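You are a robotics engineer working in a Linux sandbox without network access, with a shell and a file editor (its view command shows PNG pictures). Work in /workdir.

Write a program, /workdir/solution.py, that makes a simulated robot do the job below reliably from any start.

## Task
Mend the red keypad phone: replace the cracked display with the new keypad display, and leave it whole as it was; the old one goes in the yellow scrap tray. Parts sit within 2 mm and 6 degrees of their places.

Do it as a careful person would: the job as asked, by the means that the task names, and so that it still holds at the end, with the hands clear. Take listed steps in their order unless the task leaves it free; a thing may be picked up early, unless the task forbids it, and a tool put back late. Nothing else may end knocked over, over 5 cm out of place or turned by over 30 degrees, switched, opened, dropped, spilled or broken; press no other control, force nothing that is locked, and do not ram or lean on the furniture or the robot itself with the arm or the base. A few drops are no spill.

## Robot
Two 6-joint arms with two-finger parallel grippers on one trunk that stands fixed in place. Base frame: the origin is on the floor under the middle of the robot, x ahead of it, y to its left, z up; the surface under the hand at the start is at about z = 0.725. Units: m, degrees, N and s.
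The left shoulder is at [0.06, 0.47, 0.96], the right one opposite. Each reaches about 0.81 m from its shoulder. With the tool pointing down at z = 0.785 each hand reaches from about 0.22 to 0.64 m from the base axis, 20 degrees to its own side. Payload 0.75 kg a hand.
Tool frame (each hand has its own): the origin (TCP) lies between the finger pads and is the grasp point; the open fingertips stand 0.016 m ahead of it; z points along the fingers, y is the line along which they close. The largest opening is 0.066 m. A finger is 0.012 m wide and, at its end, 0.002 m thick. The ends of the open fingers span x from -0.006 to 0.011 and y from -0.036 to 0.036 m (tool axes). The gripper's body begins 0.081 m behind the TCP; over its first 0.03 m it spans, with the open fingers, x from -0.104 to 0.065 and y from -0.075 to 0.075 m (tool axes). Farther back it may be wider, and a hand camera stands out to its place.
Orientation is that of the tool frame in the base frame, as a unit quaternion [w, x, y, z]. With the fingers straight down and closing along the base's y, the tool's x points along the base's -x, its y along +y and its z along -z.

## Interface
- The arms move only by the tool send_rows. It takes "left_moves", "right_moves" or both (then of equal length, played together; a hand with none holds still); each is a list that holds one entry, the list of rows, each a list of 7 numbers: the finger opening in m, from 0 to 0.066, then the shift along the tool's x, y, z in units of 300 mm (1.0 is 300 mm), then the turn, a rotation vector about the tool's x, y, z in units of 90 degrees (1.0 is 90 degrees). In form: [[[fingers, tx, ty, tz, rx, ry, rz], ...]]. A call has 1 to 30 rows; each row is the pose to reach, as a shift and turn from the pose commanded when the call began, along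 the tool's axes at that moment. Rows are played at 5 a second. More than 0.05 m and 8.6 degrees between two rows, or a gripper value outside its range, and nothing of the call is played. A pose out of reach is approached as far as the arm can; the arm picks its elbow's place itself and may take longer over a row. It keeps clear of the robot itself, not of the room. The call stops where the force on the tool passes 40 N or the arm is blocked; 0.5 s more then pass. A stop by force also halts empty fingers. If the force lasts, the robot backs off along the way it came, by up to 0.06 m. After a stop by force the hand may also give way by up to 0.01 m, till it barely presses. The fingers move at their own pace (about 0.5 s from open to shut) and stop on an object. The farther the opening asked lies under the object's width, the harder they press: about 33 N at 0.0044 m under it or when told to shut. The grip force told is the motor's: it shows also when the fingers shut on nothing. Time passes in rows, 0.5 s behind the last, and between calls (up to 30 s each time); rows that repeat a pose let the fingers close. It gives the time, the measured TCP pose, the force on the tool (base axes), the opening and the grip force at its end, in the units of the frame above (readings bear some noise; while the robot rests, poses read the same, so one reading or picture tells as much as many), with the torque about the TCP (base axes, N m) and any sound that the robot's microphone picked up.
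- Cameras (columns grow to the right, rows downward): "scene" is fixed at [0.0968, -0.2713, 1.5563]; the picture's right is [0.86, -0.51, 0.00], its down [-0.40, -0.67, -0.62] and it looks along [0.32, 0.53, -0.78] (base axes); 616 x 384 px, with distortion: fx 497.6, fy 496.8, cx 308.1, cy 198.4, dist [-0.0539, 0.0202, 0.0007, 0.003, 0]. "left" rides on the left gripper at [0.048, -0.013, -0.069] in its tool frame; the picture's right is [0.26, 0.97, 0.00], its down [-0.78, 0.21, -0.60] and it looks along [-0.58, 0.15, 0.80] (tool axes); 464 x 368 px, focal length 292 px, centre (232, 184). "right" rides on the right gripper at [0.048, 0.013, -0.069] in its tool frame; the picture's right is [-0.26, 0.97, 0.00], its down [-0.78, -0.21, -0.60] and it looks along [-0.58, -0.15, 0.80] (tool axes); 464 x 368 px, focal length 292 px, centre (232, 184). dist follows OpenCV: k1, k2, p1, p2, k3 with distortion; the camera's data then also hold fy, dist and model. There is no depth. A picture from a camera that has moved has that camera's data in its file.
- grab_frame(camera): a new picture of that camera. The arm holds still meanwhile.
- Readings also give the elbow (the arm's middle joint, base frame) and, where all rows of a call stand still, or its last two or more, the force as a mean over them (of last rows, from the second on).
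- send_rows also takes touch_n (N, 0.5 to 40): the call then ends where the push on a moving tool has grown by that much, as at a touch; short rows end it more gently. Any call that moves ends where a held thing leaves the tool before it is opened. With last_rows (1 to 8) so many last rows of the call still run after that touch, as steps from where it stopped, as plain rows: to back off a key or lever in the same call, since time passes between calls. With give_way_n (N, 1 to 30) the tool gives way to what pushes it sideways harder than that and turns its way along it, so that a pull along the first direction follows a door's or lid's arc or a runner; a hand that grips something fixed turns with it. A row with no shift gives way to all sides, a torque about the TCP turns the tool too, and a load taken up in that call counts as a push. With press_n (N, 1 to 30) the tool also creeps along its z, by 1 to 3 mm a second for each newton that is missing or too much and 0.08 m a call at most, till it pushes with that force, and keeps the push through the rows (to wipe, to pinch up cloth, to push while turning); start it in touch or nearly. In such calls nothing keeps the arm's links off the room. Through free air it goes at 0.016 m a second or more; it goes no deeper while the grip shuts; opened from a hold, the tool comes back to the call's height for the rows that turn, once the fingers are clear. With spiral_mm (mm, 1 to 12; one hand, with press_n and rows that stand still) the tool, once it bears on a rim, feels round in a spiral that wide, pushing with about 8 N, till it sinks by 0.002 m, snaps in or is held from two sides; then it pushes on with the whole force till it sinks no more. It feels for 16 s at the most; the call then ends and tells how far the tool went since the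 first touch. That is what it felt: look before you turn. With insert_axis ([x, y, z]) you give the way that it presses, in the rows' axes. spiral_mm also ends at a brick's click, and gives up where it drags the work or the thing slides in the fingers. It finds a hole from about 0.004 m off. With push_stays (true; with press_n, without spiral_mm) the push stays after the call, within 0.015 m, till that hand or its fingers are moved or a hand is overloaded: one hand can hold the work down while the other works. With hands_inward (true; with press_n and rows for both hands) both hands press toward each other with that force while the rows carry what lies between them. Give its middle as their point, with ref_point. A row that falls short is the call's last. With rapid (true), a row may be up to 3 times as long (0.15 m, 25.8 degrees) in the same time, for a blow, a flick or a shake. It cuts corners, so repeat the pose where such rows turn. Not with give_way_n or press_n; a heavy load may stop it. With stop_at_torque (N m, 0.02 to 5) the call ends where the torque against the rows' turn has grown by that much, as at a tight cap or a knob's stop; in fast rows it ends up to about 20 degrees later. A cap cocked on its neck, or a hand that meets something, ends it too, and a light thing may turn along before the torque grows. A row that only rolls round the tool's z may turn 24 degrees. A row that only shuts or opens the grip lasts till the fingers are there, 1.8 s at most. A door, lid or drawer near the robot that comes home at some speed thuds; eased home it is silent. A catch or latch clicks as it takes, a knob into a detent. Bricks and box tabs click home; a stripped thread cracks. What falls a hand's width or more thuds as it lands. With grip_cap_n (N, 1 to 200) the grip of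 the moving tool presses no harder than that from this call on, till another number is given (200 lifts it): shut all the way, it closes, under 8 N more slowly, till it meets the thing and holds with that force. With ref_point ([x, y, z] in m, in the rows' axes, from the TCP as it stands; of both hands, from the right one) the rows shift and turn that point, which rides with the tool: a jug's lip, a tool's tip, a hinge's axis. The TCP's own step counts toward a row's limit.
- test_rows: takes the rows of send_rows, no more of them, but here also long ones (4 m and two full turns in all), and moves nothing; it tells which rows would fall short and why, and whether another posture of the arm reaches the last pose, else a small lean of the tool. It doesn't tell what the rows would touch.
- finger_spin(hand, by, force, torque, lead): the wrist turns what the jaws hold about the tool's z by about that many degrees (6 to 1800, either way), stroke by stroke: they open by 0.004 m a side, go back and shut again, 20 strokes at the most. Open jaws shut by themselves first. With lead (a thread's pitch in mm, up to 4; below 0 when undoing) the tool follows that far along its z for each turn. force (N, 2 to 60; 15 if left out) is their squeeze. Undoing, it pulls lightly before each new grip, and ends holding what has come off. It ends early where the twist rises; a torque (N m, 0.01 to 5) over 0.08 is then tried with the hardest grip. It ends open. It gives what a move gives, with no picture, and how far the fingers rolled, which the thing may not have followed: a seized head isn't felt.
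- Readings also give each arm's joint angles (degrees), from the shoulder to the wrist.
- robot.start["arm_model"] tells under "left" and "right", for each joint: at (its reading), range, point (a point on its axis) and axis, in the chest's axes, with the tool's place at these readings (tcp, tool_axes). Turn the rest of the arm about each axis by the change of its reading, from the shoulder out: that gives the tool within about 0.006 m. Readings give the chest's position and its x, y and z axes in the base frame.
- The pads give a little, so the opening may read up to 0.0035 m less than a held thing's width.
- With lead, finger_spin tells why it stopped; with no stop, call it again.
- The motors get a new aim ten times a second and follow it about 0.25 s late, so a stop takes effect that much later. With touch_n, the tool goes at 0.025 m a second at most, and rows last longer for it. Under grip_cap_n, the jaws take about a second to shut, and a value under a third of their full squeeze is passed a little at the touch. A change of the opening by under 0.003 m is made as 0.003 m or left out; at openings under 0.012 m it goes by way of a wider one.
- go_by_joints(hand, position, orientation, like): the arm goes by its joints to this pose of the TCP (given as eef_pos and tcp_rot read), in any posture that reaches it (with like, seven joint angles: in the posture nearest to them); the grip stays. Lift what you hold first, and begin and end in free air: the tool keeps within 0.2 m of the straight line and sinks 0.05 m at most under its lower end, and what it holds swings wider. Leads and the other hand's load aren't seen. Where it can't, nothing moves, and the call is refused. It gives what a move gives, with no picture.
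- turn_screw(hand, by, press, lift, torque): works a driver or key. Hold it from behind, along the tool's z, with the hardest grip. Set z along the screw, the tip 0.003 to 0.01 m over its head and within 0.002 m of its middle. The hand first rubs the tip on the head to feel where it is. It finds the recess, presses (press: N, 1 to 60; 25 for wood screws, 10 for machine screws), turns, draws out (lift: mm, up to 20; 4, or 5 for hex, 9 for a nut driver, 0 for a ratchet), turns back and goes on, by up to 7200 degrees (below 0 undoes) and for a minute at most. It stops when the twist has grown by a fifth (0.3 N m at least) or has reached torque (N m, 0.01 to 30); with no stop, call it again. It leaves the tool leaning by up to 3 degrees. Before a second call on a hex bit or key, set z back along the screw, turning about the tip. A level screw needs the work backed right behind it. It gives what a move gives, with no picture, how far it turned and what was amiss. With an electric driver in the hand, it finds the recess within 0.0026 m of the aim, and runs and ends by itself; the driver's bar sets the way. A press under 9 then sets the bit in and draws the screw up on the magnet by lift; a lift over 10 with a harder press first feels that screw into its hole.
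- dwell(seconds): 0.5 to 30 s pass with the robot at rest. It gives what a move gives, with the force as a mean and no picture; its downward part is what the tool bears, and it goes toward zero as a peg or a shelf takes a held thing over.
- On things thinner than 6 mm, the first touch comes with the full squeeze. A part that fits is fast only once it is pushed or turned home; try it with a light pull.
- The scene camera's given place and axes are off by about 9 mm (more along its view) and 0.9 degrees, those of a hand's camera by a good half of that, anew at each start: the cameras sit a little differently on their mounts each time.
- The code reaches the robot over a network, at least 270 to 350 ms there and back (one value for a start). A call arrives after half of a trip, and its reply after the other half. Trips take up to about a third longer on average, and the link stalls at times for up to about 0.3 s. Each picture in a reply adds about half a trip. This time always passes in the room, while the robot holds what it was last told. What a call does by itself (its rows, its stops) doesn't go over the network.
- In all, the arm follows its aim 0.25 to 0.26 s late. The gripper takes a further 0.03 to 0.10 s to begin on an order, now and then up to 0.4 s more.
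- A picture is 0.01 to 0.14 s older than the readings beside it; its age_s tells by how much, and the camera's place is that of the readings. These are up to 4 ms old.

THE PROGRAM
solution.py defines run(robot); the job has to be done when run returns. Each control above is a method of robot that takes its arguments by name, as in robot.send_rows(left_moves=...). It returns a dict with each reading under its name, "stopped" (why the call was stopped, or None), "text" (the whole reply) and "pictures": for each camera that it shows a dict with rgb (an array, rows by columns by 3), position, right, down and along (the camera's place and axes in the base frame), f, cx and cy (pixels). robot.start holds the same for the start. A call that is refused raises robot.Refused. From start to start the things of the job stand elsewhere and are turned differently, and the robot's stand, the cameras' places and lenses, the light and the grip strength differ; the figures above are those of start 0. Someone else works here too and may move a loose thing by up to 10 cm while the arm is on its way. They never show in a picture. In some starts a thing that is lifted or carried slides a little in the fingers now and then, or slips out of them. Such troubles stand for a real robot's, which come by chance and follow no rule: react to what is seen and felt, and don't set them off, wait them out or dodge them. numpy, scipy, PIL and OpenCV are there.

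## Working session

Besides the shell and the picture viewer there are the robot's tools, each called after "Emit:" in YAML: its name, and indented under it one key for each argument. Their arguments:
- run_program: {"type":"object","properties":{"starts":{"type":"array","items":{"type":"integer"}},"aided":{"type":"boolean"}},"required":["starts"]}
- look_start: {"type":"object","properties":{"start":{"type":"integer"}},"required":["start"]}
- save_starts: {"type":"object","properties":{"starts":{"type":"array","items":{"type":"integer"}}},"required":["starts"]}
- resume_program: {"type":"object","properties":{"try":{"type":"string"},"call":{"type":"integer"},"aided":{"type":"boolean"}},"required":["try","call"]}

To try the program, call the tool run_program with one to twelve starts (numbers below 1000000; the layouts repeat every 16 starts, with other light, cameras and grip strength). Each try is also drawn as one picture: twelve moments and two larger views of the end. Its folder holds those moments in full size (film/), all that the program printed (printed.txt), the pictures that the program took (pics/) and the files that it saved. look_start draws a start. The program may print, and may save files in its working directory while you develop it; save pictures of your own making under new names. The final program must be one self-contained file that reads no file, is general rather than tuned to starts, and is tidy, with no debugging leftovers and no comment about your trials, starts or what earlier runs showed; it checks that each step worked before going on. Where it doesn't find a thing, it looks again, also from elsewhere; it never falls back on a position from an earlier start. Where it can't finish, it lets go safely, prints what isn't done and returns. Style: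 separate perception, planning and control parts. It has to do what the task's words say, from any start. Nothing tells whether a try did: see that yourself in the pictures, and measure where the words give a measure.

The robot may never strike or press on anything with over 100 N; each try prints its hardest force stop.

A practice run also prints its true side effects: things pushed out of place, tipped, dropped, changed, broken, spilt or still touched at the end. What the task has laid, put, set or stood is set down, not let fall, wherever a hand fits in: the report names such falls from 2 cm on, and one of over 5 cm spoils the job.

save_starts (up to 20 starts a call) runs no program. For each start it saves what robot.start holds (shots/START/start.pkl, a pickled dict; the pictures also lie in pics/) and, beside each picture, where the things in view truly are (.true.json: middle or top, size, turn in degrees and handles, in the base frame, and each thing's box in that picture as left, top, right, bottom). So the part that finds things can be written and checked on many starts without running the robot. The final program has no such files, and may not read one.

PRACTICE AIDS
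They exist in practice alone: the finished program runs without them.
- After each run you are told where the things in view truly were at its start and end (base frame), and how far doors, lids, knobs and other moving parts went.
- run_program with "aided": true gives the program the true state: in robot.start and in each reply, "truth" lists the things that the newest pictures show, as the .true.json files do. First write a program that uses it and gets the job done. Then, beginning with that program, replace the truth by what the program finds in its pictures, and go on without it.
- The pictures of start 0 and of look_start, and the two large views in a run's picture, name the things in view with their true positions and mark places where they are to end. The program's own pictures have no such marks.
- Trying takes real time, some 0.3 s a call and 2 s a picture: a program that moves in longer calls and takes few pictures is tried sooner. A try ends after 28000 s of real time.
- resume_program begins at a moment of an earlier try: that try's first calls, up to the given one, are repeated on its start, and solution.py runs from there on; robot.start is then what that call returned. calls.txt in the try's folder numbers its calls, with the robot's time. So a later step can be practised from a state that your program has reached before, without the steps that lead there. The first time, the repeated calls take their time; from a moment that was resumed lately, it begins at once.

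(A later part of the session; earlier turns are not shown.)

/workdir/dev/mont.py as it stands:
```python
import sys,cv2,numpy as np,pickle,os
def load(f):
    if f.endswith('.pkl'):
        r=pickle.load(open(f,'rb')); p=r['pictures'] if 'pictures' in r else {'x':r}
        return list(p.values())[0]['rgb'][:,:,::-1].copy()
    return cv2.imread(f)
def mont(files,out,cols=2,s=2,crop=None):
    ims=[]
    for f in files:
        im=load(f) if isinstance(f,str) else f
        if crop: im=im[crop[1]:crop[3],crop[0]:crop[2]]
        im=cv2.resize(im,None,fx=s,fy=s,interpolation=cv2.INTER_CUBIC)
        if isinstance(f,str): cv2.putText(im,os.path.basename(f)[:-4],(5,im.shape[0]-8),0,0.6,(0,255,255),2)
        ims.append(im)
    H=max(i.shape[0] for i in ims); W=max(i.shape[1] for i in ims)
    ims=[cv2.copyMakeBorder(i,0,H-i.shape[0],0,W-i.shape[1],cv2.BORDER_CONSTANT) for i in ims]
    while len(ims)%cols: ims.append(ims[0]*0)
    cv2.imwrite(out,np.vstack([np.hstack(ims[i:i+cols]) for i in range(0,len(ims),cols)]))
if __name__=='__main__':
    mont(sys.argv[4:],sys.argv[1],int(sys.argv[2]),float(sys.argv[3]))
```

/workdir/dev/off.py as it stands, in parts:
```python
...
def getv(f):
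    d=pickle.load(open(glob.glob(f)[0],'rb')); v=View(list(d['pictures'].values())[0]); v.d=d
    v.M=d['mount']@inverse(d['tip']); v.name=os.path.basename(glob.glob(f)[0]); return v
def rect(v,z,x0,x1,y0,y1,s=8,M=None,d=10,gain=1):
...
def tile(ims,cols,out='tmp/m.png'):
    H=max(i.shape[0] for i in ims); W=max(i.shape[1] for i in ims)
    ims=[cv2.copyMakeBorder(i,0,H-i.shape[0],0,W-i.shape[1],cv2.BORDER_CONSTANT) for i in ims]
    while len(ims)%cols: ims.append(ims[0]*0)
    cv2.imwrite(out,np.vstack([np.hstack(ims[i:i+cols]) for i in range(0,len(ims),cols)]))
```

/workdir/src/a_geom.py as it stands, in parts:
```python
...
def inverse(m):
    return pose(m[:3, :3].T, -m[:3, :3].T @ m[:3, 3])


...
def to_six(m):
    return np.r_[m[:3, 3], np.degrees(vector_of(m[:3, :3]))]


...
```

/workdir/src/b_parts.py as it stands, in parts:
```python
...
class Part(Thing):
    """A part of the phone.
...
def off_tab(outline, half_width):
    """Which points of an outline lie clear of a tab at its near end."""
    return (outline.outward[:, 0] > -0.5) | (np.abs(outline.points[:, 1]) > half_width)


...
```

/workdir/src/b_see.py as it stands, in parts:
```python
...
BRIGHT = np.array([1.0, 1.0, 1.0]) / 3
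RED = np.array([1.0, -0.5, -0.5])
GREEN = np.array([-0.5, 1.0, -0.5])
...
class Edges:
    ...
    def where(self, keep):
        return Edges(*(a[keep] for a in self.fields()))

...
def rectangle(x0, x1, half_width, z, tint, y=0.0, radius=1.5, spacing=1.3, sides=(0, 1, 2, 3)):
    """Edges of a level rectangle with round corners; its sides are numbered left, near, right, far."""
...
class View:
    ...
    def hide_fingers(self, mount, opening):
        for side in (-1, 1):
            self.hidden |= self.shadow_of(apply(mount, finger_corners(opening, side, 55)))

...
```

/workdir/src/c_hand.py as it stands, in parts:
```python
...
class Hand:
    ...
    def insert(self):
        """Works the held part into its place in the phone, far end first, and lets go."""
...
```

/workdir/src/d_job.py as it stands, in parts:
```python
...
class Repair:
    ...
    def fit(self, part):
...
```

```bash
cd /workdir; awk '/^STEP 6/,/^STEP 8/' runs/032_start2/log.txt | grep -v settle | cut -c1-140
```

```text
STEP 6 fit new display call 130 t 192.2
PICK new display right 15 cost 1.9 right spare [134, 43, 37] clear [38, 60, 64]
    v037 new dis at [  0.37 -95.97   9.26  -0.18  -0.22  -0.2 ] 1.00 187
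    v038 new dis at [  0.31 -95.68   8.99  -0.27  -0.45  -0.15] 0.99 186
    v039 new dis at [  0.19 -95.52   8.98  -0.33  -0.37   0.06] 1.00 187
    v040 new dis at [  0.05 -95.98   8.8   -0.5   -0.3   -0.08] 1.00 187
        before [ -0.25  -1.22   4.12   0.1  -14.6   -0.02]
      TEXT ['stopped in row 5 (right hand): the held thing left the tool; the commanded pose is now the measured one']
TROUBLE a move ended early (stopped in row 5 (right hand): the held thing left the tool; the commanded pose is now the measured one)
      truth new keypad display [0.367, -0.076, 0.738] -90.0 0
      truth white key board [0.372, 0.092, 0.732] -90.0 0
      truth grey keypad [0.372, 0.091, 0.736] -90.0 0
      truth keypad phone body [0.37, 0.02, 0.753] -90.0 0
      truth steel display bezel [0.367, 0.221, 0.731] -90.0 0
      truth red front cover [0.371, 0.161, 0.733] -90.0 0
      truth cracked display [0.371, -0.157, 0.735] -174.0 0
      truth yellow scrap tray [0.37, -0.16, 0.74] -90.0 0
      truth phone vice [0.37, 0.02, 0.742] -90.0 0
STEP 7 fit new display call 145 t 216.5
   spot v041 new display [(array([ -1., -96.,  10.,  -0.,   0.,   0.]), '0.98 0.98')]
PICK new display right 15 cost 1.9 right spare [138, 43, 37] clear [35, 60, 64]
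    v042 new dis at [ -0.13 -96.29   9.06  -0.07  -0.23  -0.03] 1.00 187
    v043 new dis at [ -0.25 -96.29   8.88  -0.23  -0.36  -0.02] 1.00 187
    v044 new dis at [ -0.18 -96.55   9.05  -0.32  -0.39   0.04] 1.00 187
    v045 new dis at [ -0.13 -96.66   9.01  -0.41  -0.4   -0.  ] 1.00 187
        before [  0.03  -1.06   3.84   0.23 -14.61  -0.07]
    v046 new dis at [  0.29 -96.81  21.74  -0.18  -0.6   -0.32] 1.00 145
        grasp [ -0.28  -0.02   3.83   0.03 -14.33  -0.1 ] op 34.8 F [-0.9 -0.6 -1.1]
      TEXT ['stopped in row 7 (right hand): the held thing left the tool; the commanded pose is now the measured one']
TROUBLE a move ended early (stopped in row 7 (right hand): the held thing left the tool; the commanded pose is now the measured one)
      truth new keypad display [0.387, 0.007, 0.76] -88.0 0
      truth white key board [0.372, 0.092, 0.732] -90.0 0
      truth grey keypad [0.372, 0.091, 0.736] -90.0 0
      truth keypad phone body [0.37, 0.02, 0.753] -90.0 0
      truth steel display bezel [0.367, 0.221, 0.731] -90.0 0
      truth red front cover [0.371, 0.161, 0.733] -90.0 0
      truth cracked display [0.371, -0.157, 0.735] -174.0 0
      truth phone vice [0.37, 0.02, 0.742] -90.0 0
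      truth yellow scrap tray [0.37, -0.16, 0.74] -90.0 0
STEP 8 fit new display call 167 t 249.4
```

```bash
cd /workdir; for s in 2 9; do echo "== $s"; grep -B2 "TEXT.*left the tool" runs/032_start$s/log.txt | grep -v "^--" | cut -c1-110; done; for s in 0 2 9; do echo "== $s"; grep -B1 "released" runs/032_start$s/log.txt | grep " off " | cut -c1-80 | head -9; done; for s in 2 9; do grep "before" runs/032_start$s/log.txt | awk '{printf "%s ", $0}' | sed 's/before//g; s/  */ /g' | cut -c1-1200; echo; done
```

```text
== 2
    v040 new dis at [  0.05 -95.98   8.8   -0.5   -0.3   -0.08] 1.00 187
        before [ -0.25  -1.22   4.12   0.1  -14.6   -0.02]
      TEXT ['stopped in row 5 (right hand): the held thing left the tool; the commanded pose is now the measur
    v046 new dis at [  0.29 -96.81  21.74  -0.18  -0.6   -0.32] 1.00 145
        grasp [ -0.28  -0.02   3.83   0.03 -14.33  -0.1 ] op 34.8 F [-0.9 -0.6 -1.1]
      TEXT ['stopped in row 7 (right hand): the held thing left the tool; the commanded pose is now the measur
        grasp [  0.09  -0.01   3.32   0.07 -10.86   0.11] op 34.8 F [-2.3 -3.2  7.5]
      flat [0.29 0.32 0.4  0.43]
      TEXT ['stopped in row 4 (right hand): the held thing left the tool; the commanded pose is now the measur
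        grasp [  1.03  -0.02   4.31   0.26 -13.07  -0.1 ] op 34.8 F [-2.8 -3.9  7.8]
      flat [0.24 0.47 0.42 0.65]
      TEXT ['stopped in row 4 (right hand): the held thing left the tool; the commanded pose is now the measur
        grasp [ -0.25  -0.02   3.56   0.38 -12.88  -0.13] op 34.8 F [-4.1 -4.9  7.4]
      flat [0.39 0.26 0.59 0.47]
      TEXT ['stopped in row 4 (right hand): the held thing left the tool; the commanded pose is now the measur
        grasp [ -0.05   0.01   3.16   0.24 -12.93   0.05] op 34.8 F [-2.  -1.7  5.7]
      flat [0.32 0.38 0.56 0.61]
      TEXT ['stopped in row 4 (right hand): the held thing left the tool; the commanded pose is now the measur
    v360 new dis off [-0.04 -0.97  9.69 -0.38 -0.31 -0.1 ] 0.96 138 / 1.00 212 dpred [-0.15 -0.78  0.15]
        grasp [  0.5    0.01   3.44   0.2  -14.66   0.05] op 34.8 F [ 1.6  3.  -0.9]
      TEXT ['stopped in row 3 (right hand): the held thing left the tool; the commanded pose is now the measur
        grasp [  0.7   -0.03   3.11   0.28 -12.67  -0.37] op 35.1 F [-2.5 -3.1  8.5]
      flat [0.33 0.26 0.49 0.42]
      TEXT ['stopped in row 4 (right hand): the held thing left the tool; the commanded pose is now the measur
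== 9
        grasp [ -0.9    0.03   4.04   0.25 -18.56  -0.04] op 34.7 F [-3.2 -3.2  4.6]
      flat [0.25 0.09 0.52 0.36]
      TEXT ['stopped in row 4 (right hand): the held thing left the tool; the commanded pose is now the measur
        grasp [ -0.06   0.05   3.75   0.23 -17.41  -0.03] op 34.7 F [-6.8 -7.6  7.6]
      flat [0.42 0.04 0.6  0.22]
      TEXT ['stopped in row 4 (right hand): the held thing left the tool; the commanded pose is now the measur
        grasp [ -0.55   0.03   3.87  -0.1  -19.8   -0.14] op 34.7 F [-5.9 -5.2  6. ]
      flat [0.19 0.13 0.52 0.46]
      TEXT ['stopped in row 4 (right hand): the held thing left the tool; the commanded pose is now the measur
== 0
    v054 new dis off [ 1.23 -0.21  0.81 -0.63 -0.36  0.13] 0.95 177 / 0.96 213 d
    v064 new dis off [ 0.21  0.23  0.93 -0.22 -0.69 -0.16] 0.97 181 / 0.99 249 d
    v075 new dis off [ 0.39  0.15  0.87 -0.33 -0.69  0.21] 0.95 178 / 0.96 224 d
    v090 new dis off [ 0.97  0.18  0.86 -0.4  -0.49  0.14] 0.96 179 / 0.95 215 d
    v100 new dis off [ 0.44  0.16  0.88 -0.35 -0.65 -0.16] 0.97 182 / 0.98 243 d
    v110 new dis off [ 0.49  0.29  0.84 -0.38 -0.55  0.01] 0.97 181 / 1.00 258 d
    v132 new dis off [ 0.82  0.22  0.92 -0.32 -0.29 -0.27] 0.96 180 / 0.97 216 d
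    v145 new dis off [ 0.22  0.23  0.95 -0.36 -0.72 -0.22] 0.97 182 / 0.98 249 d
    v155 new dis off [ 0.38  0.18  1.11 -0.3  -0.91 -0.  ] 0.97 182 / 0.98 245 d
== 2
    v070 new dis off [ 0.45 -0.1   0.67 -0.14 -0.35 -0.13] 0.97 181 / 1.00 260 d
    v083 new dis off [ 0.48 -0.2   0.75 -0.2  -0.37  0.1 ] 0.98 183 / 1.00 248 d
    v093 new dis off [ 0.44 -0.16  0.77 -0.21 -0.4  -0.23] 0.97 181 / 1.00 255 d
    v105 new dis off [ 0.45  0.28  0.74 -0.01 -0.39 -0.06] 0.97 175 / 1.00 257 d
    v115 new dis off [ 0.47 -0.23  0.75 -0.13 -0.35 -0.2 ] 0.96 180 / 1.00 258 d
    v126 new dis off [ 0.49 -0.29  0.81 -0.14 -0.56 -0.04] 0.96 180 / 0.99 257 d
    v153 new dis off [ 0.38 -0.27  0.78 -0.16 -0.44 -0.03] 0.98 184 / 1.00 255 d
    v165 new dis off [ 0.49  0.15  0.85 -0.14 -0.42 -0.17] 0.97 181 / 1.00 259 d
    v176 new dis off [ 0.49 -0.28  0.73 -0.17 -0.39 -0.13] 0.97 181 / 1.00 252 d
== 9
    v062 new dis off [ 0.24  0.05  0.57 -0.14 -0.52 -0.38] 0.96 180 / 0.91 219 d
    v072 new dis off [ 0.23 -0.03  0.65  0.12 -0.42 -0.47] 0.97 182 / 0.92 237 d
    v086 new dis off [ 0.29  0.11  0.68 -0.09 -0.56 -0.08] 0.97 181 / 0.92 214 d
    v113 new dis off [ 0.31 -0.09  0.65 -0.23 -0.44 -0.26] 0.97 182 / 0.91 231 d
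    v123 new dis off [ 0.29 -0.19  0.57 -0.37 -0.48 -0.22] 0.97 182 / 0.91 222 d
    v136 new dis off [ 0.3  -0.21  0.62  0.02 -0.45 -0.19] 0.97 182 / 0.92 217 d
    v149 new dis off [ 0.24 -0.29  0.8  -0.05 -0.92 -0.19] 0.98 183 / 0.90 206 d
    v159 new dis off [ 0.05 -0.15  0.63 -0.13 -0.44 -0.34] 0.97 181 / 0.91 215 d
    v170 new dis off [ 0.28 -0.15  0.64 -0.14 -0.41 -0.33] 0.96 180 / 0.91 221 d
 [ 0.22 -0.82 3.75 0.05 -9.36 0.13] [-0.57 0.05 3.35 -0.06 -9.25 0.15] [ 1.1 -0.73 2.24 -0.19 -9.14 -0.15] [ -0.4 -0.81 3.38 -0.11 -12.04 -0.12] [ -0.25 -1.22 4.12 0.1 -14.6 -0.02] [ 0.03 -1.06 3.84 0.23 -14.61 -0.07] [ -0.07 -0.27 3.82 0.3 -14.83 0.06] [ 0.67 0.04 3.69 0.58 -14.62 -0.16] [ -0.25 -0. 3.45 0.11 -14.46 0.15] [ -0.85 -1.06 4.07 0.08 -14.17 -0.06] [ 0.76 0.59 3.47 0.16 -14.88 0.01] [ -0.1 -1.15 4.19 -0.21 -14.31 -0.14] [ 0.12 0.12 3.63 0.11 -14.61 0.11] [ 0.67 0.26 3.74 0.22 -14.63 -0.04] [ 0.81 -0.88 3.77 -0.19 -14.58 -0.01] [ -0.02 -1.06 3.52 -0. -14.53 0.05] [ -0.64 -0.71 3.45 -0.05 -14.34 0.01] [ 0.03 -0.48 3.3 0.09 -14.56 0.04] [ 0.09 0.29 3.99 0.06 -14.52 -0.19] [ -0.31 -0.23 4.04 0.13 -14.38 -0.08] [ -0.04 0.9 4.11 0.34 -14.47 0.19] [ 0.53 0.97 4.17 0.31 -14.6 -0. ] [ 0.64 -0.26 4.01 0.08 -14.62 -0.07] [ 0.41 -0.07 4.02 0.18 -14.7 -0.27] [ -0.23 -0.84 3.83 -0.06 -14.43 -0.15] [ 0.16 -0.09 3.65 0.12 -14.56 0.02] [ -0.44 0.08 3.97 -0.04 -14.37 -0.13] [ -0.39 -1.13 3.78 -0.49 -12.71 -0.08] [ 0.3 0.56 3.55 0.57 -14.66 0.13] [ 0.33 -0.97 3.63 -0.09 -14.45 -0.18] [ 0.35 -0.65 3.33 -0.51 -12.75 -0.14] [ -0.01 0.73 3.6 0.29 -14.64 0.02] [ 0.55 0.47 4.06 0.33 -14.81 -0.2

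 [ -0.19 0.78 5.42 0.43 -29.89 0.29] [ -1.1 0.38 3.17 0.34 -20.63 0.07] [ -0.29 0.78 5.46 0.31 -21.09 -0.21] [ -0.83 -0.37 4.2 0.19 -20.75 -0.07] [ 0.21 -0.61 4.31 -0.09 -20.9 0.03] [ -0.05 0.47 4.04 0.03 -20.73 0.02] [ -0.71 -0.59 4.43 -0.18 -20.59 0.11] [ -0.19 0.07 4.2 0.1 -20.84 -0.14] [ 0.03 -0.39 4.04 -0.24 -20.72 -0.13] [ 0.32 0.39 4.62 -0.24 -20.57 -0.08] [ 0.22 0.64 3.85 0.13 -20.66 0.06] [ -0.26 0.6 4.64 -0.09 -20.76 -0.09] [ -0.19 0.72 4.34 0.29 -20.79 -0.03] [ 0.14 1.36 4.26 0.14 -20.73 0.25] [ 0.58 0.68 3.92 0. -20.94 0.15] [ 0.8 0.31 4.35 0.01 -20.91 -0.05] [ -0.32 0.34 4.43 -0.03 -23.68 -0.04] [ 0.1 -0.74 4.32 -0.26 -23.97 -0.36] [ 0.95 -0.32 3.05 0.64 -20.32 -0.27] [ 0.25 0.56 2.25 0.49 -8.29 -0.06] [ 0.82 -0.68 4.35 -0.41 -23.78 0.05] [ 0.49 1.55 4.77 0.26 -24.05 0.02] [ 0.23 0.23 4.71 -0.14 -23.85 -0.12] [-0. -0.24 1.79 0.55 -8.24 -0.2 ] [ 0.1 0.29 5.02 -0.1 -23.72 0.01] [ 0.62 -0.98 4.44 -0.2 -23.87 0.03] [ -0.45 -0.46 4.74 0.04 -23.67 -0.16] [ 0.57 -0.34 3.08 0.5 -23.01 -0.24] [ 0.74 0.44 2.07 0.59 -8.62 -0.09] [ 0.38 0.45 5.65 0.03 -23.82 0.12] [ 0.73 -0.67 4.05 0.01 -24.1 -0.3 ] [ 1.21 -1.07 4.98 -0.47 -23.87 -0.27] 
```

```bash
cd /workdir; cat > tmp/b1.py <<'E'
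import sys; sys.path.insert(0,'/workdir')
exec(open('/workdir/dev/off.py').read())
sets={'032_start0':(24,26,28,64,75,100,110),'032_start2':(27,29,30,70,83,93,105),'032_start9':(26,28,62,72,86,113),'032_start13':(26,28),'028_start3':(23,25),'030_start3':(54,)}
def models():
    scr=rectangle(4.6, 44.65, 15.87, 31.75, BRIGHT)
    tab=lambda t: rectangle(-4.1, 0.5, 7.0, 28.8, t, radius=0.8, spacing=0.8, sides=(0, 1, 2))
    def out(t,sides=(0,1,2,3)):
        o=rectangle(0.9, 47.1, 18.1, 31.6, t, spacing=2.0,sides=sides); return o.where(off_tab(o,8))
    mk=lambda o,m: Part('d',24.0,26.9,(46,36,4.9),o,m,foot=2,slide=1,depth=1.45,tilt=3)
    none=scr.where(slice(0))
    return {'RED':mk(out(RED),scr+tab(RED)),'-G':mk(out(-GREEN),scr+tab(-GREEN)),'-G3':mk(out(-GREEN,(0,1,2)),scr+tab(-GREEN)),'R3':mk(out(RED,(0,1,2)),scr+tab(RED)),'scr':mk(none,scr),'scr+tab':mk(none,scr+tab(RED))}
V={r:[getv(f'runs/{r}/v{n:03d}.pkl') for n in ns] for r,ns in sets.items()}
for name,part in models().items():
    print(name)
    for r,vs in V.items():
        res=[]
        for v in vs:
            v.hide_fingers(v.d['mount'],v.d['opening'])
            m=v.fit(part.edges,v.M@part.seat,(4,4,3,1.5,1.5,4),(6,4,3,3))
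            res.append(to_six(inverse(v.M@part.seat)@m.pose))
        res=np.array(res); print('  ',r,'z',res[:,2],'p',res[:,4],'r %.2f'%res[:,3].mean(),'x0 %.2f'%res[0,0])
E
python3 tmp/b1.py
```

```text
RED
   032_start0 z [1.07 0.71 0.75 0.87 0.81 0.83 0.8 ] p [-0.58 -0.57 -0.6  -0.56 -0.59 -0.55 -0.48] r -0.31 x0 0.25
   032_start2 z [0.84 0.53 0.58 0.63 0.7  0.73 0.72] p [-0.4  -0.38 -0.35 -0.3  -0.3  -0.32 -0.35] r 0.01 x0 0.23
   032_start9 z [0.64 0.41 0.54 0.61 0.59 0.62] p [-0.2  -0.16 -0.41 -0.29 -0.3  -0.36] r 0.03 x0 0.04
   032_start13 z [0.54 0.39] p [-0.39 -0.39] r 0.09 x0 0.12
   028_start3 z [0.2  0.08] p [-0.06 -0.07] r -0.19 x0 0.38
   030_start3 z [0.15] p [-0.27] r -0.12 x0 0.04
-G
   032_start0 z [0.73 0.5  0.55 0.54 0.49 0.59 0.53] p [-0.14 -0.22 -0.28 -0.2  -0.18 -0.22 -0.09] r -0.16 x0 0.12
   032_start2 z [0.51 0.31 0.38 0.33 0.32 0.4  0.49] p [-0.05 -0.01 -0.02  0.19  0.16  0.09 -0.02] r -0.04 x0 0.15
   032_start9 z [0.34 0.21 0.26 0.26 0.34 0.34] p [ 0.07  0.12 -0.05  0.12 -0.    0.04] r -0.12 x0 -0.02
   032_start13 z [0.27 0.25] p [-0.13 -0.16] r 0.02 x0 0.04
   028_start3 z [ 0.01 -0.06] p [0.16 0.11] r -0.15 x0 0.32
   030_start3 z [0.02] p [-0.15] r -0.19 x0 -0.01
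-G3
   032_start0 z [0.81 0.59 0.61 0.59 0.61 0.68 0.65] p [-0.18 -0.29 -0.31 -0.22 -0.23 -0.27 -0.15] r -0.09 x0 0.16
   032_start2 z [0.5  0.34 0.4  0.36 0.42 0.44 0.53] p [-0.04 -0.04 -0.05  0.15  0.07  0.04 -0.07] r -0.08 x0 0.14
   032_start9 z [0.39 0.24 0.29 0.29 0.36 0.33] p [ 0.06  0.1  -0.04  0.14 -0.01  0.03] r -0.14 x0 0.00
   032_start13 z [0.37 0.3 ] p [-0.21 -0.21] r -0.07 x0 0.09
   028_start3 z [ 0.07 -0.01] p [0.13 0.08] r -0.08 x0 0.36
   030_start3 z [0.13] p [-0.24] r -0.06 x0 0.05
R3
   032_start0 z [1.1  0.78 0.8  0.92 0.94 0.92 0.91] p [-0.6  -0.61 -0.63 -0.58 -0.64 -0.61 -0.54] r -0.26 x0 0.26
   032_start2 z [0.8  0.58 0.62 0.62 0.77 0.72 0.71] p [-0.38 -0.43 -0.4  -0.29 -0.36 -0.32 -0.32] r -0.01 x0 0.22
   032_start9 z [0.59 0.36 0.49 0.55 0.54 0.56] p [-0.22 -0.17 -0.43 -0.32 -0.34 -0.38] r 0.13 x0 0.02
   032_start13 z [0.63 0.47] p [-0.47 -0.47] r 0.01 x0 0.17
   028_start3 z [0.28 0.13] p [-0.1 -0.1] r -0.12 x0 0.43
   030_start3 z [0.22] p [-0.33] r -0.05 x0 0.07
scr
   032_start0 z [0.76 0.57 0.55 0.7  0.64 0.66 0.68] p [-0.16 -0.29 -0.31 -0.27 -0.26 -0.26 -0.22] r -0.08 x0 0.14
   032_start2 z [0.43 0.29 0.32 0.43 0.5  0.48 0.46] p [ 0.   -0.07 -0.05 -0.02 -0.07 -0.03  0.01] r -0.03 x0 0.13
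   032_start9 z [0.36 0.22 0.27 0.31 0.32 0.32] p [0.09 0.08 0.   0.04 0.06 0.06] r -0.02 x0 -0.00
   032_start13 z [0.34 0.27] p [-0.17 -0.25] r -0.06 x0 0.07
   028_start3 z [0.04 0.01] p [0.12 0.04] r 0.01 x0 0.35
   030_start3 z [-0.01] p [-0.08] r 0.00 x0 0.00
scr+tab
   032_start0 z [0.76 0.56 0.56 0.71 0.65 0.67 0.68] p [-0.23 -0.34 -0.34 -0.35 -0.36 -0.34 -0.26] r -0.10 x0 0.15
   032_start2 z [0.43 0.3  0.33 0.43 0.51 0.49 0.46] p [-0.   -0.12 -0.09 -0.09 -0.1  -0.09 -0.06] r -0.04 x0 0.13
   032_start9 z [0.34 0.2  0.27 0.31 0.32 0.31] p [ 0.01 -0.   -0.14 -0.06 -0.1  -0.07] r 0.01 x0 0.00
   032_start13 z [0.33 0.28] p [-0.13 -0.24] r -0.04 x0 0.06
   028_start3 z [0.04 0.  ] p [0.14 0.07] r -0.01 x0 0.35
   030_start3 z [-0.02] p [-0.06] r -0.02 x0 0.00
```

```bash
cd /workdir; cat > tmp/b2.py <<'E'
exec(open('/workdir/dev/off.py').read())
ims=[]
for f in ('032_start0/v024','032_start0/v054','032_start0/v064','032_start2/v070'):
    v=getv(f'runs/{f}.pkl'); ims.append(rect(v,28.35,-12,58,-26,26,s=8))
tile(ims,4,'tmp/a.png')
E
python3 tmp/b2.py
```

```text
Traceback (most recent call last):
  File "/workdir/tmp/b2.py", line 4, in <module>
    v=getv(f'runs/{f}.pkl'); ims.append(rect(v,28.35,-12,58,-26,26,s=8))
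                                        ~~~~^^^^^^^^^^^^^^^^^^^^^^^^^^^
  File "<string>", line 12, in rect
AttributeError: 'View' object has no attribute 'rgb'
```

View /workdir/tmp/a.png

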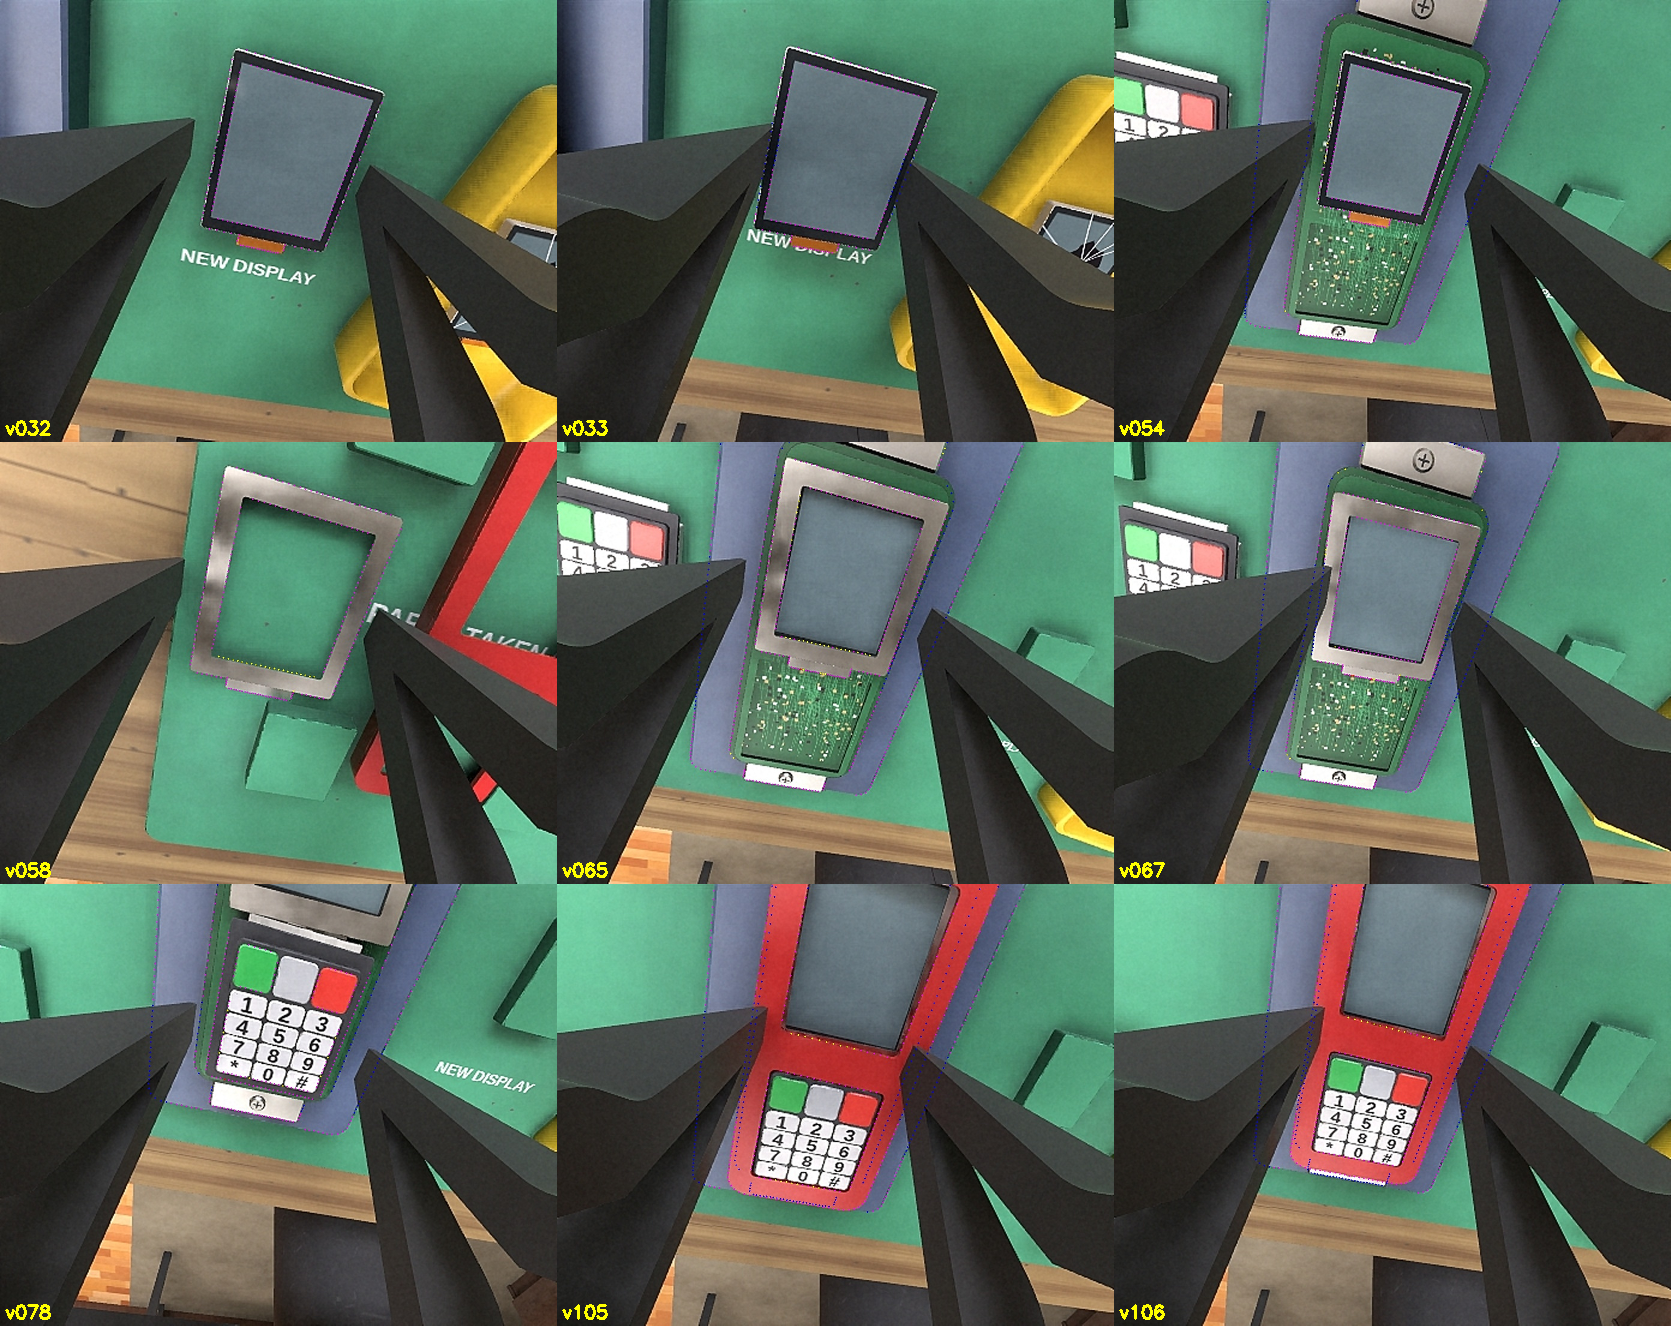

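```bash
cd /workdir; sed -i "s/v=View(list(d\['pictures'\].values())\[0\]); v.d=d/v=View(list(d['pictures'].values())[0]); v.d=d; v.rgb=list(d['pictures'].values())[0]['rgb']/" dev/off.py
for s in 0 2 9 13; do echo "== $s"; for p in cover keypad bezel; do grep -E " $p +off" runs/032_start$s/log.txt | head -3 | tail -2 | cut -c1-100; done; done; echo; awk '/^STEP 3/,/^STEP 5/' runs/032_start9/log.txt | cut -c1-150;  awk '/^STEP 5/,/^STEP 7/' runs/032_start13/log.txt | grep -v -E "settle|truth" | cut -c1-150 | tail -32
```

```text
== 0
    v006 cover off [ 0.51 -0.1   0.49  0.18  0.05  0.01] 0.96 260 / 1.00 92 dpred [-0.07  0.06 -0.12
    v007 cover off [ 0.47 -0.05  0.47  0.18  0.09  0.03] 0.96 254 / 1.00 85 dpred [ 0.   -0.01  0.09
    v012 keypad  off [ 0.43  0.19  0.46  0.19  0.21 -0.05] 0.81 149 / 1.00 137 dpred [-0.1   0.31 -0
    v013 keypad  off [ 0.35  0.18  0.31  0.16  0.36 -0.05] 0.80 147 / 1.00 130 dpred [-0.04  0.18  0
    v019 bezel off [-0.07  0.04  0.4  -0.19 -0.62  0.05] 0.96 235 / 0.98 230 dpred [-0.25  0.01  0.0
    v020 bezel off [-0.05  0.05  0.39 -0.08 -0.66  0.04] 0.93 228 / 0.97 216 dpred [-0.   -0.31 -0.2
== 2
    v006 cover off [ 0.1   0.06  0.24 -0.2   0.22 -0.03] 0.95 232 / 1.00 90 dpred [ 0.16 -0.12  0.16
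    v007 cover off [ 0.22  0.02  0.27 -0.07  0.3  -0.02] 0.94 230 / 1.00 86 dpred [-0.11  0.28  0.14
    v012 keypad  off [ 0.04  0.03  0.14 -0.4   0.21 -0.04] 0.95 173 / 1.00 146 dpred [-0.82  0.1  -0
    v013 keypad  off [ 0.24  0.08  0.25 -0.12  0.13 -0.04] 0.90 164 / 1.00 122 dpred [ 0.16 -0.09 -0
    v019 bezel off [ 0.58  0.04  0.6   0.21 -0.18  0.  ] 0.98 240 / 0.97 207 dpred [-0.32  0.5   0.3
    v020 bezel off [ 0.46  0.04  0.62  0.27 -0.15 -0.04] 0.97 238 / 0.98 202 dpred [-0.4   0.36 -0.0
== 9
    v008 cover off [-0.02 -0.08  0.17 -0.41 -0.15  0.06] 1.00 278 / 1.00 135 dpred [ 0.64 -1.56  0.9
    v009 cover off [-0.02 -0.05  0.19 -0.48 -0.13  0.08] 0.99 259 / 1.00 124 dpred [-0.06  0.19 -0.6
    v015 keypad  off [-15.18  -1.4   -1.73  -0.58   1.02  -0.01] 0.34 63
    v019 bezel off [ 0.06 -0.04  0.44 -0.02 -0.2  -0.02] 0.88 217 / 0.91 220 dpred [ 0.52 -0.26  0.1
    v020 bezel off [ 0.04  0.05  0.38 -0.03 -0.22  0.01] 0.87 214 / 0.89 195 dpred [-0.41  0.61  0.2
== 13
    v006 cover off [ 0.34 -0.13  0.29 -0.16  0.13  0.04] 0.97 255 / 1.00 94 dpred [-0.08  0.35 -0.17
    v007 cover off [ 0.29 -0.12  0.23 -0.11  0.05  0.05] 0.96 239 / 1.00 88 dpred [ 0.04 -0.24  0.38
    v014 keypad  off [ 0.39 -0.19  0.43 -1.25 -0.76  0.06] 0.94 172 / 1.00 161 dpred [-0.3  -0.08  0
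    v015 keypad  off [ 0.47 -0.22  0.44 -0.91 -1.02 -0.06] 0.90 165 / 1.00 139 dpred [ 0.21 -0.12  0
    v021 bezel off [-0.01  0.03  0.53  0.13 -0.31  0.02] 0.81 200 / 1.00 263 dpred [-0.18 -0.16 -0.0
    v022 bezel off [-0.02 -0.02  0.58  0.03 -0.38  0.1 ] 0.77 190 / 0.99 248 dpred [ 0.14  0.08 -0.1

STEP 3 take_off keypad with the key board call 42 t 62.2
USE right
   bench [-0.78  0.39  0.08 -0.37 -0.06 -0.08] 0.95 329 [127, 127, 311, 311, 311]
PARK keypad with the key board right 12 [-50. -77.] cost 9.8 right spare [51, 124, 51, 44] clear [113, 90, 113, 117]
    v015 keypad  off [-15.18  -1.4   -1.73  -0.58   1.02  -0.01] 0.34 63
TROUBLE the keypad with the key board is not where it was expected
      truth new keypad display [0.467, -0.125, 0.738] -90.0 0
      truth white key board [0.445, 0.039, 0.738] 99.0 158
      truth grey keypad [0.444, 0.028, 0.737] 91.0 158
      truth keypad phone body [0.469, -0.029, 0.753] -90.0 0
      truth steel display bezel [0.491, -0.029, 0.76] -90.0 0
      truth red front cover [0.471, 0.112, 0.733] -90.0 0
      truth cracked display [0.491, -0.029, 0.758] -90.0 0
      truth phone vice [0.469, -0.029, 0.742] -90.0 0
      truth yellow scrap tray [0.47, -0.21, 0.74] -90.0 0
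STEP 4 take_off keypad with the key board call 50 t 77.0
   spot v016 keypad with the key board []
   spot v017 keypad with the key board [(array([  5., -94.,   0.,   1.,  -3., 180.]), '0.69 0.69')]
STEP 5 take_off bezel call 54 t 83.3
   spot v035 scrap tray []
   spot v036 scrap tray []
   spot v037 scrap tray []
   spot v038 scrap tray []
   spot v039 scrap tray []
   spot v040 scrap tray []
   spot v041 scrap tray []
   spot v042 scrap tray []
   spot v043 scrap tray []
TROUBLE the scrap tray is not to be found
STEP 6 scrap cracked display call 136 t 212.6
      TEXT ['heard: thud']
   spot v044 cracked display [(array([-90., 198.,  -3.,  -0.,   0.,  47.]), '0.90 0.90')]
   spot v045 scrap tray [(array([ -91., -126.,   -1.,   -0.,    0.,   91.]), '1.00 0.89'), (array([ -91., -126.,   -1.,   -0.,   -0.,  -89.]), '1.00 0
USE left
   mount [ 6.88 -2.95 -4.28 -0.24  0.28  0.61] 0.84 92 [0.14 0.08 0.22 0.26 0.31 0.17]
   bench [-1.23  4.09  2.65  1.9  -3.74 -1.6 ] 0.99 328 [120, 121, 325, 325, 325]
PARK cracked display left -12 [  0. 138.] cost 28.8 left spare [207, 70] clear [7, 109]
    v048 cracked at [-82.83 205.23  -1.16   0.53  -0.36  46.06] 0.78 103
    v049 cracked at [-83.16 204.17  -1.16   1.19   0.22  45.79] 0.82 154
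    v050 cracked at [-83.68 204.41  -1.37   1.76   0.36  45.8 ] 0.74 139
    v051 cracked at [-83.28 203.95  -1.27   1.83   0.33  45.63] 0.74 139
        before [ 0.48  1.29  3.46 -1.62 12.4   0.05]
    v052 cracked at [-85.99 205.52   9.76   2.12   0.87  45.32] 0.80 120
        grasp [ 0.49  0.11  3.62 -1.66 12.24  0.11] op 34.8 F [ 0.1  0.9 -0.6]
    v053 cracked at [ -0.39 139.47  45.28   0.45   0.06   0.49] 0.85 129
        grasp [ 0.67  0.16  3.87 -1.63 12.22  0.15] op 34.8 F [-1.4  1.  -0.5]
        down [-0.45 -0.16  0.31 -0.04 -0.01 -0.18] [0.1 0.2 0.3]
        down [-1.06  0.6  -0.58  0.09  0.1  -0.08] [-1.9  2.2  1. ]
    v054 cracked at [ -0.53 138.94  -2.65   1.2    0.46   0.06] 0.95 176
TROUBLE no hand can take the cracked display where it has to go
STEP 7 scrap cracked display call 172 t 272.9
```

```bash
cd /workdir; awk '/^STEP 2/,/^STEP 3/' runs/032_start9/log.txt | cut -c1-150; d=runs/032_start9; python3 dev/mont.py tmp/a.png 3 0.55 $d/v009.jpg $d/v01[01234].jpg; awk '/^STEP 5/,/^STEP 7/' runs/032_start13/log.txt | grep -v -E "settle|truth" | cut -c1-150 | head -16
```

```text
STEP 2 take_off cover call 9 t 13.1
USE left
   mount [-4.23  0.37  3.08 -0.17  0.02  0.12] 0.91 105 [0.14 0.09 0.26 0.27 0.27 0.2 ]
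   bench [-13.24   9.63  -1.86  -1.93   1.8    5.  ] 0.99 692 [4, 103, 139, 156, 197, 198, 387, 387, 686, 686]
PARK cover left 30 [  0. 143.] cost 32.1 left spare [23, 135, 23, 19] clear [122, 126, 122, 124]
    v007 cover off [-0.06  0.06  0.12 -0.51 -0.13  0.05] 0.99 281 / 1.00 143 dpred [-0.27  0.73  0.6 ]
        settle [-1.34  3.86 -5.84  0.52  0.61  0.25]
        settle [-0.65  1.88 -4.35  0.37  0.24 -0.02]
        settle [-0.53  0.57 -1.65  0.09  0.25  0.15]
    v008 cover off [-0.02 -0.08  0.17 -0.41 -0.15  0.06] 1.00 278 / 1.00 135 dpred [ 0.64 -1.56  0.99]
        settle [ 1.06 -0.45  1.1  -0.15 -0.37 -0.22]
        settle [ 0.12 -0.46  0.82 -0.11 -0.04  0.04]
        settle [-1.33  0.43 -1.2   0.06  0.33 -0.16]
        settle [-0.6  -0.11 -0.23 -0.04  0.07 -0.19]
    v009 cover off [-0.02 -0.05  0.19 -0.48 -0.13  0.08] 0.99 259 / 1.00 124 dpred [-0.06  0.19 -0.63]
        settle [-0.14  0.88  0.37 -0.14 -0.05  0.46]
    v010 cover off [-0.07 -0.01  0.17 -0.46 -0.15  0.06] 0.99 262 / 1.00 127 dpred [-0.12 -0.02  0.1 ]
        before [ -0.19   0.78   5.42   0.43 -29.89   0.29]
      TEXT ['heard: pop']
    v011 cover off [-0.23  0.46  2.62 -0.18 -0.1   0.19] 0.93 226 / 1.00 81 dpred [ 0.67 -0.58  0.17]
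        grasp [ -0.46   0.04   6.07   0.27 -29.34   0.24] op 47.3 F [-0.4 -0.6 -1.7]
    v012 cover at [  3.15 143.34  43.16  -1.12   4.57   0.03] 0.92 233
        grasp [ -0.45   0.08   6.64   1.2  -34.29   0.21] op 47.3 F [ 2.  -2.9 -1.1]
        settle [ 0.87 -1.96  2.77 -0.09 -0.1   0.07]
        settle [ 0.37 -0.45  1.15 -0.02 -0.1   0.2 ]
        down [ 0.61 -0.76  0.12  0.14 -0.08 -0.  ] [-0.3  0.  -0.3]
        down [ 0.8  -0.86 -0.38 -0.22 -0.18 -0.01] [0.6 0.4 1.1]
    v013 cover at [  0.28 142.02   0.53  -0.33  -0.2    0.02] 0.96 285
STEP 3 take_off keypad with the key board call 42 t 62.2
STEP 5 scrap cracked display call 93 t 136.6
PICK cracked display right 9 cost 0.4 right spare [45, 172] clear [120, 43]
    v026 cracked off [ 0.05  0.04  0.32 -0.1  -0.2  -0.12] 0.97 182 / 1.00 265 dpred [ 0.36 -0.4  -0.13]
    v027 cracked off [ 0.04  0.05  0.23 -0.05 -0.16 -0.14] 0.97 181 / 0.98 235 dpred [-0.08 -0.04 -0.  ]
    v028 cracked off [ 0.03  0.07  0.27 -0.12 -0.2  -0.09] 0.95 178 / 0.99 227 dpred [-0.29 -0.06 -0.09]
        before [-0.19  0.73  3.44  0.08 -8.73 -0.24]
    v029 cracked off [ 0.92  1.13 10.26 -0.36 -0.77 -0.04] 0.83 119 / 0.98 185 dpred [ 0.01  0.06 -0.45]
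        grasp [ 0.05  0.09  3.25  0.38 -8.41  0.04] op 35.0 F [ 3.5  4.8 -0.9]
    v030 cracked at [ -92.2  -121.69   50.16    3.5    -0.82  -89.09] 0.74 106
        grasp [ 0.3  -0.02  3.74  0.18 -9.05 -0.  ] op 35.0 F [ 1.9  3.  -1.1]
    v031 scrap t at [ -89.72 -125.39   -1.6    -1.52   -1.24   91.26] 1.00 49
   spot v032 scrap tray []
   spot v033 scrap tray []
   spot v034 scrap tray []
   spot v035 scrap tray []
   spot v036 scrap tray []
```

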